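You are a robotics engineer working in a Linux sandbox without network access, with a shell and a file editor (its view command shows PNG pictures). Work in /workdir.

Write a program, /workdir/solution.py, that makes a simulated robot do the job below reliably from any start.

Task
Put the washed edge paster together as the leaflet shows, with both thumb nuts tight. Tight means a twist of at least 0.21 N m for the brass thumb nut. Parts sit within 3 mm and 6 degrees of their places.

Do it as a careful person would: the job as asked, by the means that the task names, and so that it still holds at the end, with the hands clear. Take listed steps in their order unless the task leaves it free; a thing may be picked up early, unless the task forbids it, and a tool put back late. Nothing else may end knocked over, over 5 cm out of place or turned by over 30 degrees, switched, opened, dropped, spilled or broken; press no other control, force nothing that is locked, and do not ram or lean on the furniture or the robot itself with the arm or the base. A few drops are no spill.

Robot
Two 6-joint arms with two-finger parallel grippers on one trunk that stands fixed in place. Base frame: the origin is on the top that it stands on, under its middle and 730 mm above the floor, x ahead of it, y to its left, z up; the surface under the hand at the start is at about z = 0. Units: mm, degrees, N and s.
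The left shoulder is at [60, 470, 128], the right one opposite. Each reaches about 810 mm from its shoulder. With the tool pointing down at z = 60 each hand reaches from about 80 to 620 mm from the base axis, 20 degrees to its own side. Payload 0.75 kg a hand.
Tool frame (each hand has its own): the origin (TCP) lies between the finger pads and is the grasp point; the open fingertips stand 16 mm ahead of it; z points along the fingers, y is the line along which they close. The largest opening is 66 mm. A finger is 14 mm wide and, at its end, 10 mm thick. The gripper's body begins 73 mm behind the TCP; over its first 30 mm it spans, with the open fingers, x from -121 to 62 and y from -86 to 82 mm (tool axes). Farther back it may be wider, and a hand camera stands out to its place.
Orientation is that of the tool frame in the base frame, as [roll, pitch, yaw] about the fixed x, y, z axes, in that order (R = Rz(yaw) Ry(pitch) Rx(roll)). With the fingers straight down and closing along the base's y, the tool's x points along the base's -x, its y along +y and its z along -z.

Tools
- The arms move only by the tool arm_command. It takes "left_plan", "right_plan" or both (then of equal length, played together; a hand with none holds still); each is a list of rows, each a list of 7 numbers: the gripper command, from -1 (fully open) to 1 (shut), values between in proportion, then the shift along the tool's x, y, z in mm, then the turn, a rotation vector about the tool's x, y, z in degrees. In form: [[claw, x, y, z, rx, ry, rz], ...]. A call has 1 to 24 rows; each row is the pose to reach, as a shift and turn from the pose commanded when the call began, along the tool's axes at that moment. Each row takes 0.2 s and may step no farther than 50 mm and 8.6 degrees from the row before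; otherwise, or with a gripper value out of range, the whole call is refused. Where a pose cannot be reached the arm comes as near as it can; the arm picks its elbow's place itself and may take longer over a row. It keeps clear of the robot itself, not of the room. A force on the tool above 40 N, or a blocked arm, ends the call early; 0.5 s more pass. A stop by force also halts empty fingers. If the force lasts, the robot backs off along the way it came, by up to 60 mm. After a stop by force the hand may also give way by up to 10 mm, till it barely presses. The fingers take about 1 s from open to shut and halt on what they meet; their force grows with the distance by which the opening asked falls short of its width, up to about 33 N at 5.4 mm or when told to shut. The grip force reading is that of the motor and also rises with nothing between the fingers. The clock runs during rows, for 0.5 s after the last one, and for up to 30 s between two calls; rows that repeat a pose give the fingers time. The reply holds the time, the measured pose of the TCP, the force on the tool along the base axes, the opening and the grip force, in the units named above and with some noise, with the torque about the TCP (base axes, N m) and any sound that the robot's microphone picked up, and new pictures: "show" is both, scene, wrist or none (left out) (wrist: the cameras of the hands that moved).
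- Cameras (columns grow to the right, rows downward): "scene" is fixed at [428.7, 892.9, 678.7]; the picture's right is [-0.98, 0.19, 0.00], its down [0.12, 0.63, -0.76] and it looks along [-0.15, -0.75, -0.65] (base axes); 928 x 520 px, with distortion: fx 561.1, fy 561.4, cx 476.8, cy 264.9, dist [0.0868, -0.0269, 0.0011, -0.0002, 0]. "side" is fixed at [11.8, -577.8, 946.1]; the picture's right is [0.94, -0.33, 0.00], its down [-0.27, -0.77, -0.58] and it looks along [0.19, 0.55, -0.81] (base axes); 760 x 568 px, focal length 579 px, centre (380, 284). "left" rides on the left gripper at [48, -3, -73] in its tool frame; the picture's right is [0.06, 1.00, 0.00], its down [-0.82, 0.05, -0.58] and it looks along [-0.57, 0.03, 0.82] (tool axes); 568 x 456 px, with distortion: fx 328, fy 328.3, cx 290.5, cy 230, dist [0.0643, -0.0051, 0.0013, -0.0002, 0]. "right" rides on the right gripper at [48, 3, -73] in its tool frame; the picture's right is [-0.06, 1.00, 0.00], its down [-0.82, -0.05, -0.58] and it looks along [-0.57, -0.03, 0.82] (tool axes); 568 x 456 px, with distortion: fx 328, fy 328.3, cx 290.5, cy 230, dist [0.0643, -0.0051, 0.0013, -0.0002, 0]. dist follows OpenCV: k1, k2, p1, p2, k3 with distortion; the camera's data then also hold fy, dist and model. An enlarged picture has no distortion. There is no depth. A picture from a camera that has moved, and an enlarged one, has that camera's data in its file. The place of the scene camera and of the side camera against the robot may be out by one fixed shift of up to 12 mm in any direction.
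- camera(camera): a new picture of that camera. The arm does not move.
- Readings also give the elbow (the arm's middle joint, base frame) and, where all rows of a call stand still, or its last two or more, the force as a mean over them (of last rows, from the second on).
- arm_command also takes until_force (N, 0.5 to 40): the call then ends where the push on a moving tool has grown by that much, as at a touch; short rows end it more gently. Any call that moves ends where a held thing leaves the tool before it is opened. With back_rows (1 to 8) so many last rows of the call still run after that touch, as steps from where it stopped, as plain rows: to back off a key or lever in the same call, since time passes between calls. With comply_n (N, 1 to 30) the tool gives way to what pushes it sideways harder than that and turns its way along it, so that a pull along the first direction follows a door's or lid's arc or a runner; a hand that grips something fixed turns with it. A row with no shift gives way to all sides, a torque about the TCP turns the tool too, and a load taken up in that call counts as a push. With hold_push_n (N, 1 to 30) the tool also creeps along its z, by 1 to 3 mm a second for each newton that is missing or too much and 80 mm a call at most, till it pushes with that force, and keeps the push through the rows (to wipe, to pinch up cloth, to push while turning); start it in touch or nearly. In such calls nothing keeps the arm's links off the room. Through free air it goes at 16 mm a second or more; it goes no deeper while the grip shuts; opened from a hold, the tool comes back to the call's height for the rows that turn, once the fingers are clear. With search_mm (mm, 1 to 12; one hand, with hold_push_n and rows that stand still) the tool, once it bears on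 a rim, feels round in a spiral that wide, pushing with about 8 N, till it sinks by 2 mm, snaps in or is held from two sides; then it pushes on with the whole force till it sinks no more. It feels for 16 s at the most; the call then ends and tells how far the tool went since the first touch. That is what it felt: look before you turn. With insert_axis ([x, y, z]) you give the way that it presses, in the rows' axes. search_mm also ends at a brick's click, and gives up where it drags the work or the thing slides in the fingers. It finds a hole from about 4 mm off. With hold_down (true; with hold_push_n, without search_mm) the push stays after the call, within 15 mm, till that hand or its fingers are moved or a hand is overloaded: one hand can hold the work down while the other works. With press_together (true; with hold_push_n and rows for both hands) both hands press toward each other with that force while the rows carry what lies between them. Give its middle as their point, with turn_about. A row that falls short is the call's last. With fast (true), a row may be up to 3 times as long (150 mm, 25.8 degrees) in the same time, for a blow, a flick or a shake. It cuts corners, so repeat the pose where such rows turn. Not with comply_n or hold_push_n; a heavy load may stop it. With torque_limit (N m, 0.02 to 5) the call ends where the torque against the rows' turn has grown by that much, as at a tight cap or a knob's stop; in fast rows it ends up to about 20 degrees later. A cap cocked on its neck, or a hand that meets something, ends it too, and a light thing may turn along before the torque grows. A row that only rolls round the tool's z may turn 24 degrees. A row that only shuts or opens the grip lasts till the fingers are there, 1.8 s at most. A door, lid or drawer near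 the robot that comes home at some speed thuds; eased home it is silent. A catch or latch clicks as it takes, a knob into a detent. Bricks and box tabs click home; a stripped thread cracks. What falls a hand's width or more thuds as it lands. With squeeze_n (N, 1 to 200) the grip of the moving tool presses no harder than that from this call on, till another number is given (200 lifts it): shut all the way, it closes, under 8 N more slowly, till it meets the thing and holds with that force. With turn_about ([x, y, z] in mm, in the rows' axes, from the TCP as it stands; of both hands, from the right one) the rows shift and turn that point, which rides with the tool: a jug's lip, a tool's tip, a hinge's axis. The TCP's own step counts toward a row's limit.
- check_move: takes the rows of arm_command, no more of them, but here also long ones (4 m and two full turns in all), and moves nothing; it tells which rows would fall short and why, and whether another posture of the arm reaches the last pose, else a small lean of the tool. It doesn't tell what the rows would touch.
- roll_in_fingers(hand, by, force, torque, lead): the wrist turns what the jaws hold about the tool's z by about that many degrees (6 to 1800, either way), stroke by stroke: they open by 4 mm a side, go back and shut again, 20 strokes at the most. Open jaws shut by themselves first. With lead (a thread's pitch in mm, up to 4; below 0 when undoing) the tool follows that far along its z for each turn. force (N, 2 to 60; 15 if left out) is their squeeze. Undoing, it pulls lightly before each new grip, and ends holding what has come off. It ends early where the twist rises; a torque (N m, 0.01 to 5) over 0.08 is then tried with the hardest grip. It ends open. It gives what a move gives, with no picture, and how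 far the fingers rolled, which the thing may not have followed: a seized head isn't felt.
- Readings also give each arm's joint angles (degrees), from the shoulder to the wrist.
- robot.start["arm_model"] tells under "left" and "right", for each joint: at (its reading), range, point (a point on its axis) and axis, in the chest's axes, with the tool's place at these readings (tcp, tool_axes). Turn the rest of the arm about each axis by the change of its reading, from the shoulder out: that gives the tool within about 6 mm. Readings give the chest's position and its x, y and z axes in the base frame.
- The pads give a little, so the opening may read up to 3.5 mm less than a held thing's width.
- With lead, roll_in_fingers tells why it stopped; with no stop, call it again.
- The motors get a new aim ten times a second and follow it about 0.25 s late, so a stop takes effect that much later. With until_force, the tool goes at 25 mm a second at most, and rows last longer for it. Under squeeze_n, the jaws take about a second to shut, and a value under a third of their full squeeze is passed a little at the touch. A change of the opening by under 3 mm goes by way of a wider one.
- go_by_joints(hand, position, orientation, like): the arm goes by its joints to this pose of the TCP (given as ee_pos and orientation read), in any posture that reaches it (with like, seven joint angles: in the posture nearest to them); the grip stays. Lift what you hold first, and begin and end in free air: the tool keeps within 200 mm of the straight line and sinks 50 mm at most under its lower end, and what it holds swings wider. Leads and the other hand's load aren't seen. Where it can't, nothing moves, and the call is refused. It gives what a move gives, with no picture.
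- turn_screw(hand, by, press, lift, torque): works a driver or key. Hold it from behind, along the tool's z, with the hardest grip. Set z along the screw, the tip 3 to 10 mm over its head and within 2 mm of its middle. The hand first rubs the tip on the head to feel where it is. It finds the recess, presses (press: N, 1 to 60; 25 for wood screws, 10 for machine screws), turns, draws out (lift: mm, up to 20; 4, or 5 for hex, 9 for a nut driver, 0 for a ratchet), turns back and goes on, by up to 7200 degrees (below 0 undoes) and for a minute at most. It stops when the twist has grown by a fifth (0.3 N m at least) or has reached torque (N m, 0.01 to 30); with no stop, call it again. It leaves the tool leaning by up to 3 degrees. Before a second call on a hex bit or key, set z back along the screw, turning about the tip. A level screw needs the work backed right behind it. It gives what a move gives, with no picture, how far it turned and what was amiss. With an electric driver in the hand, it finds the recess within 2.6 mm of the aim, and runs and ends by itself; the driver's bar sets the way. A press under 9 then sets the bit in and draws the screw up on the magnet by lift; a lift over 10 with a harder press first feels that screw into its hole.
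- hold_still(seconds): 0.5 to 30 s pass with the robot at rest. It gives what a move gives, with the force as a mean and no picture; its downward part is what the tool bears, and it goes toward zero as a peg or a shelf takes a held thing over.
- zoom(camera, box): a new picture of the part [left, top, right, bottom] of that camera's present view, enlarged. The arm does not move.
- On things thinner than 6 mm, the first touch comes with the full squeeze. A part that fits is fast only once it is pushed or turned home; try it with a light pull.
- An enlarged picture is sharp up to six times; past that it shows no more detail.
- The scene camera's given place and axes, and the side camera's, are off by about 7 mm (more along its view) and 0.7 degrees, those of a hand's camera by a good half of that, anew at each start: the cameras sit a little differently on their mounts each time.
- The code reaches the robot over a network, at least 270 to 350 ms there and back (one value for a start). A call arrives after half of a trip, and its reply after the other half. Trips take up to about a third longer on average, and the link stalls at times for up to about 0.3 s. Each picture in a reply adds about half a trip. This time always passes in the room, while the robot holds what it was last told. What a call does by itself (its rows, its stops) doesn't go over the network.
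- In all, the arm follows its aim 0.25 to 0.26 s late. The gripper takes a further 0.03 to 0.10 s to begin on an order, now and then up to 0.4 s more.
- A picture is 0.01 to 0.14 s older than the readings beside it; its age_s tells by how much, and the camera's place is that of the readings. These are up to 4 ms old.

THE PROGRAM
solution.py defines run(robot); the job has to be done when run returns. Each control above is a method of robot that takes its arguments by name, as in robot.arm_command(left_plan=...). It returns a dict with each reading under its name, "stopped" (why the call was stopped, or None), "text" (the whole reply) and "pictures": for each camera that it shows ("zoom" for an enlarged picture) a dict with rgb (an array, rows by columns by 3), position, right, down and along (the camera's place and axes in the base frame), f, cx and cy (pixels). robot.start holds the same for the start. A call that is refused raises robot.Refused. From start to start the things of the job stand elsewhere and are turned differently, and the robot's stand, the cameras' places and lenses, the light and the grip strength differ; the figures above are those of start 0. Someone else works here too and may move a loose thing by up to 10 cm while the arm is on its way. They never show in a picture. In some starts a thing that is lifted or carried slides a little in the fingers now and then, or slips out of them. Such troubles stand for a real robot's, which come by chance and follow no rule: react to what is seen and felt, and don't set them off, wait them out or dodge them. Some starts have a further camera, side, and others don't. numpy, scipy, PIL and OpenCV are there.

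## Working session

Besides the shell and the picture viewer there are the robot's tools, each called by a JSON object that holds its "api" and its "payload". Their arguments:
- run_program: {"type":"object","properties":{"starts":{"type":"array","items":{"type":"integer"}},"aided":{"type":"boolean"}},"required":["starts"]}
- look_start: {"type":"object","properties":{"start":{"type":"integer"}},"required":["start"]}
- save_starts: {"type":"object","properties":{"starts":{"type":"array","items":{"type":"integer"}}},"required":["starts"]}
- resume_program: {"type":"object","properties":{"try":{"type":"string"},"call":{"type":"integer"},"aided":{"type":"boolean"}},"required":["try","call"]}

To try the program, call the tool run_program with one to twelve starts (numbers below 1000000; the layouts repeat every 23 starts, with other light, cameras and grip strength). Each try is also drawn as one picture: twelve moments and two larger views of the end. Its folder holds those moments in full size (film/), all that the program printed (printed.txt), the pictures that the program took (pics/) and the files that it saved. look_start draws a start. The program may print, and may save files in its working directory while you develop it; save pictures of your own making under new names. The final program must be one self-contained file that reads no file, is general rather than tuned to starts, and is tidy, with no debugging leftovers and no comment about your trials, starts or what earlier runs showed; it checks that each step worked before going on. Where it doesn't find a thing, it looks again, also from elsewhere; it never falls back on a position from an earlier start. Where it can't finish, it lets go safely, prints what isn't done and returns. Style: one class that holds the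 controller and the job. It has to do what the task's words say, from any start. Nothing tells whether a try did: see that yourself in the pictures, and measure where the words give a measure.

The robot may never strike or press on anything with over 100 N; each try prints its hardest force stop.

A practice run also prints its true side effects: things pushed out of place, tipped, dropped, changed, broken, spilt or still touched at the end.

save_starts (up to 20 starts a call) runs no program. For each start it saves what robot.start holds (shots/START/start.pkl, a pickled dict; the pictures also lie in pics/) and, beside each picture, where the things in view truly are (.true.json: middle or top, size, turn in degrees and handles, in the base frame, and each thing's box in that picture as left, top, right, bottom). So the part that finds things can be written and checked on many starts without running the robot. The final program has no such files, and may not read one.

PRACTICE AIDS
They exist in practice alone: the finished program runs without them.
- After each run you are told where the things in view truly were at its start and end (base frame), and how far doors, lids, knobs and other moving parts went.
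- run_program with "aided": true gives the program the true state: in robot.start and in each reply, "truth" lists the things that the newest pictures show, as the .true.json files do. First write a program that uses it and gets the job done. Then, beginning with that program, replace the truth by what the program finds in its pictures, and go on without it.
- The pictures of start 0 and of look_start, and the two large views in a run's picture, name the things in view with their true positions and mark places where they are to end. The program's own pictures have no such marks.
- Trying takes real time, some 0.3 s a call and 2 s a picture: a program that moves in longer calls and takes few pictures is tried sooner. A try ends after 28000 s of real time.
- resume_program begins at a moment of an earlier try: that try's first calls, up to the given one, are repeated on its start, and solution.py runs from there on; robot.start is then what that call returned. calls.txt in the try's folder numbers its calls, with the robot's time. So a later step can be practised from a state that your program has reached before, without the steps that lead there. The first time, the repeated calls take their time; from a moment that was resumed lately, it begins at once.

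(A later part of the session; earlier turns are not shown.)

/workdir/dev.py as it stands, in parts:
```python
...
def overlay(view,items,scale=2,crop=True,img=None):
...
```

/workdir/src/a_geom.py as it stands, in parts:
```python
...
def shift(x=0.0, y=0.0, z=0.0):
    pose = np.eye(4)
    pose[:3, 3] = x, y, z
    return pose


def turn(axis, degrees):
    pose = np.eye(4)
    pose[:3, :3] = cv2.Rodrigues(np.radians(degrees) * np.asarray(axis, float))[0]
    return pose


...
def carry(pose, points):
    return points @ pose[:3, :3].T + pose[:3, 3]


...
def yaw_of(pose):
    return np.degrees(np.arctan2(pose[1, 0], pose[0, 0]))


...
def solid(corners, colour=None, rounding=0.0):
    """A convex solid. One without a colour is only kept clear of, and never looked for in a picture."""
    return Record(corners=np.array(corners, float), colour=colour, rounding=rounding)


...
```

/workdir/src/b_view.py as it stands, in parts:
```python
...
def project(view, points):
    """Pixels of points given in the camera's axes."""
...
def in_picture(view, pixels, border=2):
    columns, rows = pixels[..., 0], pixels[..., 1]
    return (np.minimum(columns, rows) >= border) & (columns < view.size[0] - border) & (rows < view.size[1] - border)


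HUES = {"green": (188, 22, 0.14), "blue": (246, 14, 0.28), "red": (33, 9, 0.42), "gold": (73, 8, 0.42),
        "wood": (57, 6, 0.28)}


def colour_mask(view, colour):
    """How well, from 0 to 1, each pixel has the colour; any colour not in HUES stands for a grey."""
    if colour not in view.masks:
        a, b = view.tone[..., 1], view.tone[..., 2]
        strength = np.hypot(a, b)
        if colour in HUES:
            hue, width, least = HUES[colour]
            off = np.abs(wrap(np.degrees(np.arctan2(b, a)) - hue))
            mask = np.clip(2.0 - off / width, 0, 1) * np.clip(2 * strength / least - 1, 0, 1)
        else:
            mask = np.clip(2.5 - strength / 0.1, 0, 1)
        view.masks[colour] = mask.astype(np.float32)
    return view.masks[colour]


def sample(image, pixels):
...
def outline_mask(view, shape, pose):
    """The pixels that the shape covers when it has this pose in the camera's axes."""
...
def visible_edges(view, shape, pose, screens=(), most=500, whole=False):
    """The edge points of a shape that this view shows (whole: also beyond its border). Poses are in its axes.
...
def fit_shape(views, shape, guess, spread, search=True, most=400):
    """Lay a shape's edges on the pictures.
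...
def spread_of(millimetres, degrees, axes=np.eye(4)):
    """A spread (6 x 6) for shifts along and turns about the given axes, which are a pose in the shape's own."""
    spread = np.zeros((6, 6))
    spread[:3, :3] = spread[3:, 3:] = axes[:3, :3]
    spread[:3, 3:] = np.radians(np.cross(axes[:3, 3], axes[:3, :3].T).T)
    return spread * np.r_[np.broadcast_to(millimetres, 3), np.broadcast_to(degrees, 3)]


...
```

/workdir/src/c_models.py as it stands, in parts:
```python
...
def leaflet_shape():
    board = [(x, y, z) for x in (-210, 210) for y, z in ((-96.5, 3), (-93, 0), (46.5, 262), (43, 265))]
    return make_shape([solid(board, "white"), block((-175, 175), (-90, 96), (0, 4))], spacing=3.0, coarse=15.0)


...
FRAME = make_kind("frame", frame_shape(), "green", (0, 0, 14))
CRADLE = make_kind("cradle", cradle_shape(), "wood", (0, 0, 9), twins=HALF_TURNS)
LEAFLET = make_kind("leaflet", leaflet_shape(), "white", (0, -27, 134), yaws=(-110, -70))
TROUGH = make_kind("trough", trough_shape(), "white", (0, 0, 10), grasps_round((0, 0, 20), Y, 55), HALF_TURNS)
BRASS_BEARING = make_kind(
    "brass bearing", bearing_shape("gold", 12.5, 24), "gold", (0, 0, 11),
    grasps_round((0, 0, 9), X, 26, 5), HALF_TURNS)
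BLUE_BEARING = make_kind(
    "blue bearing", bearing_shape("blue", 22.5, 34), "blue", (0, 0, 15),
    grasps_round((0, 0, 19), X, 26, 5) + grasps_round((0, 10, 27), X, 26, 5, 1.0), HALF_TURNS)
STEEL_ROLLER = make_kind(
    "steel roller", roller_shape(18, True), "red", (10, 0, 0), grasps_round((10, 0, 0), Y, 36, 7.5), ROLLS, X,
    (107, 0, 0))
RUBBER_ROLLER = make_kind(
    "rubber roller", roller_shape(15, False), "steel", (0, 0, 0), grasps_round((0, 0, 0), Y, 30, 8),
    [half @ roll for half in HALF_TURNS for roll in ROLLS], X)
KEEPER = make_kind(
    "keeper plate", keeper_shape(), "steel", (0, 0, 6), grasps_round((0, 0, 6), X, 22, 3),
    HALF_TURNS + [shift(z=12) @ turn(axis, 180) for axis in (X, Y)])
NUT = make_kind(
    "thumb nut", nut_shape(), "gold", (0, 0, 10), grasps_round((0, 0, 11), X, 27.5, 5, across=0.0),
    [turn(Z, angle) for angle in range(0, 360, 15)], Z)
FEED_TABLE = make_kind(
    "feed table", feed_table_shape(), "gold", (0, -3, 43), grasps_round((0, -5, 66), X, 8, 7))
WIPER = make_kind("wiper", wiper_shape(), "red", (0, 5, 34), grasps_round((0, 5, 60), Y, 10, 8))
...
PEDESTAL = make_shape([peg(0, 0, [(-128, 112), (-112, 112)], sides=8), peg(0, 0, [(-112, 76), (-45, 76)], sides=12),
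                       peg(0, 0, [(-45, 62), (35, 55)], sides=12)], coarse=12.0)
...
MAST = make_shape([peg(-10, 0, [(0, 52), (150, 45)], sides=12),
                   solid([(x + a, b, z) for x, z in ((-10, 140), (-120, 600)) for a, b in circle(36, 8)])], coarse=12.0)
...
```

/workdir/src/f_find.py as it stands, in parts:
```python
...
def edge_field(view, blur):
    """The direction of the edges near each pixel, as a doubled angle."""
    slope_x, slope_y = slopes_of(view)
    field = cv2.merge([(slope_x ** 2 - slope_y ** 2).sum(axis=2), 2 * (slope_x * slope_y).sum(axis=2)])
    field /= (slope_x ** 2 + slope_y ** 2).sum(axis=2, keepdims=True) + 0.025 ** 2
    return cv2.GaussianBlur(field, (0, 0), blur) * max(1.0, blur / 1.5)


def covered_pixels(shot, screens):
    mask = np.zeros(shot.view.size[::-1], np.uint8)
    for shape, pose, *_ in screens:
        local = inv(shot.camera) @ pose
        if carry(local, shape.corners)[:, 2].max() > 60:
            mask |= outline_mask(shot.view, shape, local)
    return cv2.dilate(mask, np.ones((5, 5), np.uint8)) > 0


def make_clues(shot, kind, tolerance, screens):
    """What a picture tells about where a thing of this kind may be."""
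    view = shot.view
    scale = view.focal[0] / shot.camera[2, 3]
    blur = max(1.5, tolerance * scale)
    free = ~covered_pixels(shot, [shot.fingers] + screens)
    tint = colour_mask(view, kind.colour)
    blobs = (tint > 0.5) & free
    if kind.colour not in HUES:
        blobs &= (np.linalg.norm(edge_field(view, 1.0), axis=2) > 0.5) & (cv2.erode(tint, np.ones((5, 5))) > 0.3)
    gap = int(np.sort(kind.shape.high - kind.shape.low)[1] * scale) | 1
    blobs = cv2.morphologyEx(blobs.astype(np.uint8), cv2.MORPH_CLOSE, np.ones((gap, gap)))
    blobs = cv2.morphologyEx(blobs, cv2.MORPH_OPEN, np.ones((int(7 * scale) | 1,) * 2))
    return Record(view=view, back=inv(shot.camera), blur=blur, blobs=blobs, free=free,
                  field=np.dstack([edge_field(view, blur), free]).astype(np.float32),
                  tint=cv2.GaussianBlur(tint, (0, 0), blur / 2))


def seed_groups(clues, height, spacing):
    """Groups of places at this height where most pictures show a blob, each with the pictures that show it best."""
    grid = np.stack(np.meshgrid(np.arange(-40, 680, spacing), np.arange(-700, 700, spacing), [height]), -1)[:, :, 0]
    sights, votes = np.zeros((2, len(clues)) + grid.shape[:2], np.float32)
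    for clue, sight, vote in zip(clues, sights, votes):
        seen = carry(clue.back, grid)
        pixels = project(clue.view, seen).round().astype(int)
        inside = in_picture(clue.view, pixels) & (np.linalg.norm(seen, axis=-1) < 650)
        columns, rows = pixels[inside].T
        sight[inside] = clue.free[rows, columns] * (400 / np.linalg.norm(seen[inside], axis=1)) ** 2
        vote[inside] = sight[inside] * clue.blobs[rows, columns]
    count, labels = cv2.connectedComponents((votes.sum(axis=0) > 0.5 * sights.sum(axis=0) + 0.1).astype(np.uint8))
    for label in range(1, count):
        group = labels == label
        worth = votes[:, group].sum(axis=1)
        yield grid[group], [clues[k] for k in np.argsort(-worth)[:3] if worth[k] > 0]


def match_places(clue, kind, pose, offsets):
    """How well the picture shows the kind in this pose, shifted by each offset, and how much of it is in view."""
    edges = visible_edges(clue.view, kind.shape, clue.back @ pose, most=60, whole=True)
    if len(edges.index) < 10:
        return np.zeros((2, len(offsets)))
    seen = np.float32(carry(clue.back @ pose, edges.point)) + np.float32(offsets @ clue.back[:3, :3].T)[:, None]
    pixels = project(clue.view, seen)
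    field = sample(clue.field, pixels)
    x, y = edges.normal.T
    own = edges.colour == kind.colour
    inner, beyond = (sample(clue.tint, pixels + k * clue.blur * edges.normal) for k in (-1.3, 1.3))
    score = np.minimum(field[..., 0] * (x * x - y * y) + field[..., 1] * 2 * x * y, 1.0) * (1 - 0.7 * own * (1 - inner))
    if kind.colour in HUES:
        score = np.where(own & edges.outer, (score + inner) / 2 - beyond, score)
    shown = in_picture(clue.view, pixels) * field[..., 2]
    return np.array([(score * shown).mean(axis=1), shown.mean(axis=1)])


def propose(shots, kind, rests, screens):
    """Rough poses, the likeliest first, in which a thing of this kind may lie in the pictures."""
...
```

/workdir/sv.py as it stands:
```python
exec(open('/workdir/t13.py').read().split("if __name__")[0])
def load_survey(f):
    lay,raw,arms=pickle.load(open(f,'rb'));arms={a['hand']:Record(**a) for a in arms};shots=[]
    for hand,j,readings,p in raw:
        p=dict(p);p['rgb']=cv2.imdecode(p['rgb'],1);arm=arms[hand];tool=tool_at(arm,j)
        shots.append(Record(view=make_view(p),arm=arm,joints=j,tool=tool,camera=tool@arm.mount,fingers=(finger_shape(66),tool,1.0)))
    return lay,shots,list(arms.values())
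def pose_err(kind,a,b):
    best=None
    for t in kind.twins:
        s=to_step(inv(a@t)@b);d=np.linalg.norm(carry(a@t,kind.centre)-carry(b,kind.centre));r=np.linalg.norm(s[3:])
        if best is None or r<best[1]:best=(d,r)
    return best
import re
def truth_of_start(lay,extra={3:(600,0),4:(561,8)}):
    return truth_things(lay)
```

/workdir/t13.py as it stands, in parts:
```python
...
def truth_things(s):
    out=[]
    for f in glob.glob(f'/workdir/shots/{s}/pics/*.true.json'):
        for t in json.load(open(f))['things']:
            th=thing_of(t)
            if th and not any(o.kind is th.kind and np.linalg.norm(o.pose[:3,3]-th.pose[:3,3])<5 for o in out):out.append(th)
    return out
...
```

View /workdir/v/a.jpg

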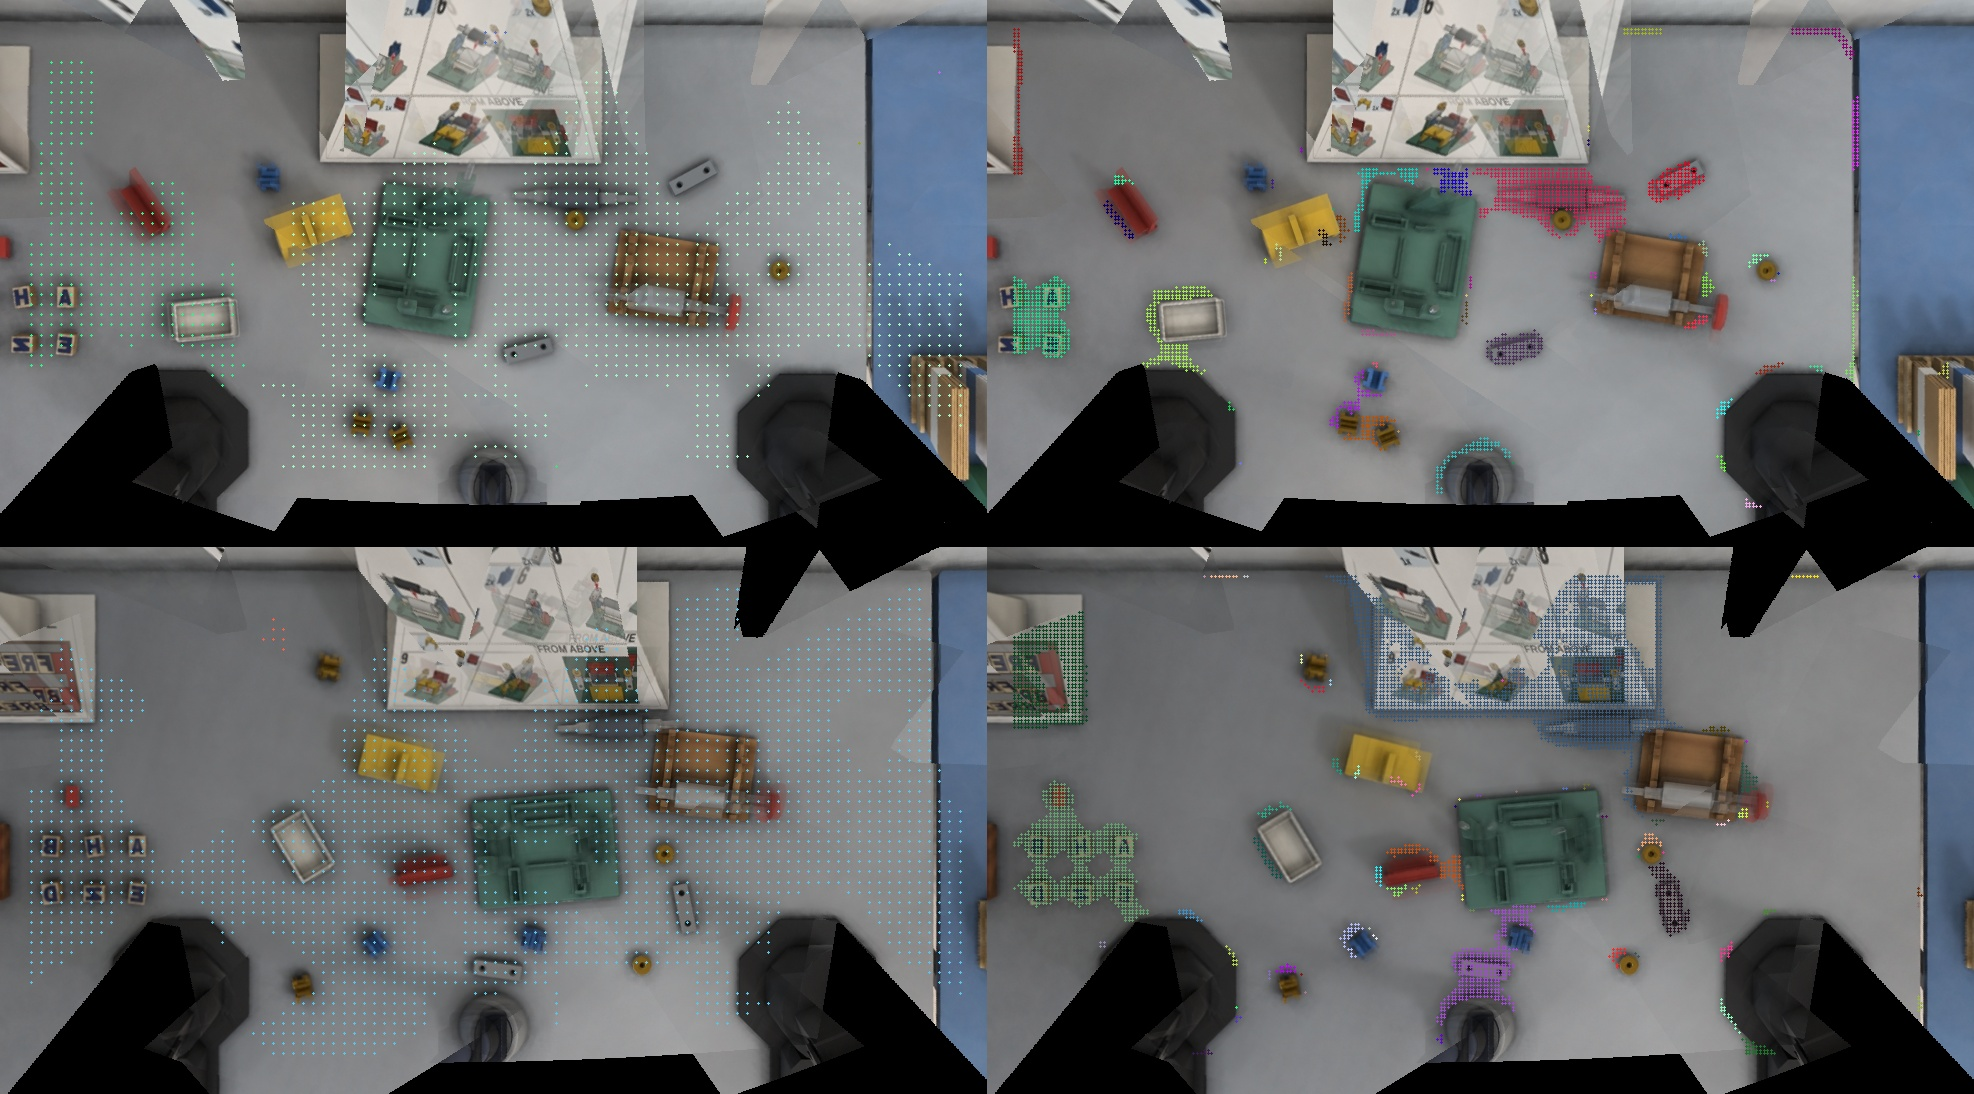

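```bash
cd /workdir; python3 - <<'E'
s=open('/workdir/src/f_find.py').read()
a=s.index("def covered_pixels");b=s.index("def seed_groups")
s=s[:a]+'''def covered_pixels(shot, screens):
    mask = np.zeros(shot.view.size[::-1], np.uint8)
    for shape, pose, *_ in screens:
        local = inv(shot.camera) @ pose
        if carry(local, shape.corners)[:, 2].max() > 60:
            mask |= outline_mask(shot.view, shape, local)
    return cv2.dilate(mask, np.ones((5, 5))) > 0


def make_clues(shot, kind, tolerance, screens):
    """What a picture tells about where a thing of this kind may be."""
    view = shot.view
    scale = view.focal[0] / shot.camera[2, 3]
    blur, width = max(1.5, tolerance * scale), min(np.sort(kind.shape.high - kind.shape.low)[1], 60)
    free, tint = ~covered_pixels(shot, [shot.fingers] + screens), colour_mask(view, kind.colour)

    def square(millimetres):
        return np.ones((int(millimetres * scale) | 1,) * 2)

    if kind.colour in GREYS:
        blobs = (np.linalg.norm(edge_field(view, 1.0), axis=2) > 0.4) & (cv2.erode(tint * free, square(6)) > 0.3)
        blobs = cv2.erode(cv2.morphologyEx(np.uint8(blobs), cv2.MORPH_CLOSE, square(1.2 * width)), square(width / 2))
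    else:
        blobs = cv2.morphologyEx(np.uint8((tint > 0.5) & free), cv2.MORPH_CLOSE, square(width))
        blobs = cv2.morphologyEx(blobs, cv2.MORPH_OPEN, square(7))
    return Record(view=view, back=inv(shot.camera), blur=blur, blobs=blobs, free=free,
                  field=np.dstack([edge_field(view, blur), free]).astype(np.float32),
                  tint=cv2.GaussianBlur(tint, (0, 0), blur / 2))


'''+s[b:]
s=s.replace("    if kind.colour in HUES:\n        score","    if kind.colour not in GREYS:\n        score")
s=s.replace('''        yield grid[group], [clues[k] for k in np.argsort(-worth)[:3] if worth[k] > 0]''','''        if group.sum() > 3:
            yield grid[group], [clues[k] for k in np.argsort(-worth)[:3] if worth[k] > 0]''')
s+='''

def resting_spread(kind, pose, millimetres, degrees, lift):
    """The spread of a thing that lies on the table. A roller may also rest on something, up to about lift higher."""
    level = inv(pose) @ shift(*carry(pose, kind.centre))
    if kind.round_about is X:
        level = level @ turn(Z, yaw_of(pose))
        return spread_of((millimetres, millimetres, lift), (0.1, lift / 2, degrees), level)
    return spread_of((millimetres, millimetres, 0.7), (0.4, 0.4, degrees), level)


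def confirm(shots, kind, pose, screens):
    """Fit a proposal to the pictures that show it best."""
    views = [(shot.view, shot.camera, [shot.fingers] + screens) for shot in shots]
    worth = []
    for view, camera, blocking in views:
        back = inv(camera)
        edges = visible_edges(view, kind.shape, back @ pose, [(s, back @ p, m) for s, p, m in blocking[:1]], 2000)
        worth.append(edges.outer.sum() / np.linalg.norm(camera[:3, 3] - pose[:3, 3]) ** 2)
    size = max(2.5, kind.shape.radius / 30)
    spread = resting_spread(kind, pose, size, np.degrees(1.3 * size / kind.shape.radius), 8.0)
    return fit_shape([views[k] for k in np.argsort(worth)[::-1][:3]], kind.shape, pose, spread, most=250)
'''
open('/workdir/src/f_find.py','w').write(s)
s=open('/workdir/src/b_view.py').read()
s=s.replace('''        "wood": (57, 6, 0.28)}
''','''        "wood": (57, 6, 0.28)}
GREYS = ("steel", "white", "black")
''').replace('''has the colour; any colour not in HUES stands for a grey."""''','''has the colour. Paper is what outshines the table."""''')
s=s.replace('''            mask = np.clip(2.5 - strength / 0.1, 0, 1)
''','''            mask = np.clip(2.5 - strength / 0.1, 0, 1)
        if colour == "paper":
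            light = view.tone[..., 0]
            mask *= np.clip((light - np.percentile(light[light > light.mean() - 0.2], 30)) / 0.2 - 0.6, 0, 1)
''')
open('/workdir/src/b_view.py','w').write(s)
s=open('/workdir/src/c_models.py').read()
s=s.replace('leaflet_shape(), "white", (0, -27, 134)','leaflet_shape(), "paper", (0, -82, 30)').replace('solid(board, "white")','solid(board, "paper")')
open('/workdir/src/c_models.py','w').write(s)
E
cat > t19.py <<'E'
exec(open('/workdir/sv.py').read())
for st in sys.argv[1:]:
  lay,shots,arms=load_survey(f'runs/024_start{st}/survey.pkl');tr=truth_things(lay)
  scr=[(MAST,np.eye(4),0)]+[(PEDESTAL,a.shoulder,0) for a in arms];print('==',st)
  sh=shots[1:7]+shots[14:20]
  for kind in [FRAME,LEAFLET,CRADLE,FEED_TABLE,WIPER,STEEL_ROLLER,BLUE_BEARING,BRASS_BEARING,NUT,TROUGH,RUBBER_ROLLER,KEEPER]:
    t0=time.time();P=propose(sh,kind,kind.rests[:1],[s for s in scr if s[0] is not CRADLE.shape]);t1=time.time()
    mine=[t for t in tr if t.kind is kind];F=[confirm(sh,kind,p.pose,scr) for p in P[:4]]
    print(f'{kind.name[:6]} {t1-t0:.0f}+{time.time()-t1:.0f}s:',' '.join('%.2f>%.2f/%.2f(%d,%d)'%(p.score,f.support,f.outer_support,*min([pose_err(kind,t.pose,f.pose) for t in mine] or [(-1,0)])) for p,f in zip(P,F)))
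    scr+=[(kind.shape,t.pose,1) for t in mine] or [(kind.shape,p.pose,1) for p in F[:1]]
E
export OMP_NUM_THREADS=1 OPENBLAS_NUM_THREADS=1; python3 t19.py 23 26 > /tmp/a & python3 t19.py 33 36 > /tmp/b; wait; cat /tmp/a /tmp/b
```

```text
== 23
frame 4+1s: 0.55>0.83/0.90(0,0)
leafle 1+0s: 0.54>0.98/0.98(1,1)
cradle 3+0s: 0.41>0.60/0.84(1,0) 0.26>0.14/0.24(479,8)
feed t 5+0s: 0.56>0.83/0.94(1,0) 0.24>0.22/0.33(974,19)
wiper 2+0s: 0.68>0.74/0.90(3,0)
steel  1+0s: 0.43>0.69/0.82(2,5)
blue b 4+0s: 0.42>0.66/0.70(2,1) 0.36>0.67/0.78(1,0)
brass  2+0s: 0.46>0.58/0.74(2,1) 0.40>0.53/0.65(1,0)
thumb  1+0s: 0.67>0.81/0.97(0,3) 0.60>0.76/0.92(2,1)
trough 6+1s: 0.65>0.86/0.96(2,0) 0.32>0.40/0.52(1127,84) 0.27>0.17/0.17(568,34) 0.22>0.18/0.19(476,8)
rubber 5+1s: 0.45>0.71/0.75(0,5) 0.34>0.33/0.34(239,16) 0.21>0.36/0.36(175,30)
keeper 4+1s: 0.48>0.87/0.84(1,0) 0.42>0.84/0.77(1,0) 0.24>0.19/0.23(162,53) 0.22>0.21/0.23(163,10)
== 26
frame 5+0s: 0.51>0.79/0.83(0,0)
leafle 2+0s: 0.65>0.99/0.99(-1,0) 0.27>0.21/0.24(-1,0)
cradle 4+0s: 0.48>0.66/0.89(-1,0)
feed t 5+0s: 0.59>0.71/0.80(3,1)
wiper 5+1s: 0.59>0.53/0.60(2,1) 0.24>0.15/0.17(282,159) 0.22>0.11/0.12(418,2)
steel  6+1s: 0.45>0.62/0.72(1,5) 0.37>0.19/0.18(1208,150) 0.22>0.10/0.18(1169,171) 0.22>0.13/0.14(1269,177)
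blue b 2+0s: 0.49>0.56/0.62(0,0) 0.40>0.55/0.68(1,0)
brass  1+0s: 0.44>0.43/0.50(0,3) 0.39>0.49/0.59(2,0)
thumb  1+0s: 0.65>0.67/0.88(0,7) 0.59>0.61/0.81(1,6)
trough 8+1s: 0.73>0.88/0.88(1,0) 0.35>0.36/0.33(827,26) 0.34>0.35/0.33(336,20) 0.28>0.27/0.32(338,17)
rubber 7+1s: 0.32>0.43/0.56(1107,6) 0.31>0.68/0.74(1,5) 0.30>0.37/0.49(1005,85) 0.27>0.24/0.27(169,10)
keeper 6+1s: 0.46>0.74/0.68(0,0) 0.44>0.75/0.65(0,0) 0.41>0.46/0.49(916,80) 0.28>0.30/0.41(289,66)
== 33
frame 5+0s: 0.58>0.79/0.93(0,0)
leafle 2+0s: 0.53>0.88/0.88(-1,0)
cradle 3+1s: 0.42>0.56/0.73(1,0) 0.22>0.08/0.15(989,0)
feed t 5+0s: 0.68>0.78/0.94(1,0)
wiper 4+1s: 0.59>0.59/0.75(1,0) 0.23>0.12/0.13(591,92)
steel  4+1s: 0.35>0.75/0.89(1,5) 0.32>0.24/0.28(1068,13) 0.20>0.09/0.12(938,113)
blue b 4+1s: 0.40>0.64/0.71(0,0) 0.37>0.68/0.78(0,0)
brass  2+1s: 0.37>0.51/0.67(1,0) 0.33>0.58/0.63(0,0)
thumb  1+0s: 0.66>0.69/0.98(1,0) 0.65>0.80/0.97(0,5)
trough 9+1s: 0.67>0.90/0.94(1,0) 0.34>0.25/0.25(354,50) 0.32>0.36/0.29(508,59) 0.27>0.46/0.47(434,60)
rubber 8+1s: 0.40>0.72/0.73(1,9) 0.39>0.34/0.41(814,88) 0.37>0.39/0.57(540,86) 0.36>0.35/0.44(864,7)
keeper 6+1s: 0.48>0.87/0.80(1,0) 0.47>0.81/0.75(0,0) 0.37>0.47/0.53(734,79) 0.37>0.49/0.53(743,12)
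== 36
frame 5+0s: 0.57>0.76/0.81(0,0)
leafle 1+0s: 0.62>0.96/0.96(1,0)
cradle 2+0s: 0.49>0.59/0.76(1,0)
feed t 3+0s: 0.55>0.76/0.94(0,0)
wiper 3+0s: 0.68>0.65/0.71(1,0)
steel  2+0s: 0.46>0.64/0.78(1,5)
blue b 3+1s: 0.35>0.52/0.63(0,0) 0.31>0.50/0.61(1,0)
brass  2+0s: 0.45>0.55/0.64(1,1)
thumb  1+0s: 0.65>0.60/0.76(1,2) 0.64>0.61/0.74(1,4)
trough 8+1s: 0.70>0.91/0.91(1,0) 0.33>0.28/0.28(591,17) 0.26>0.34/0.37(252,14) 0.25>0.26/0.26(522,63)
rubber 5+1s: 0.32>0.68/0.70(3,5) 0.27>0.34/0.35(371,8) 0.24>0.22/0.19(298,54) 0.24>0.28/0.31(60,6)
keeper 3+1s: 0.45>0.68/0.63(1,0) 0.41>0.72/0.68(0,1) 0.33>0.67/0.58(321,67) 0.23>0.22/0.16(295,30)
```

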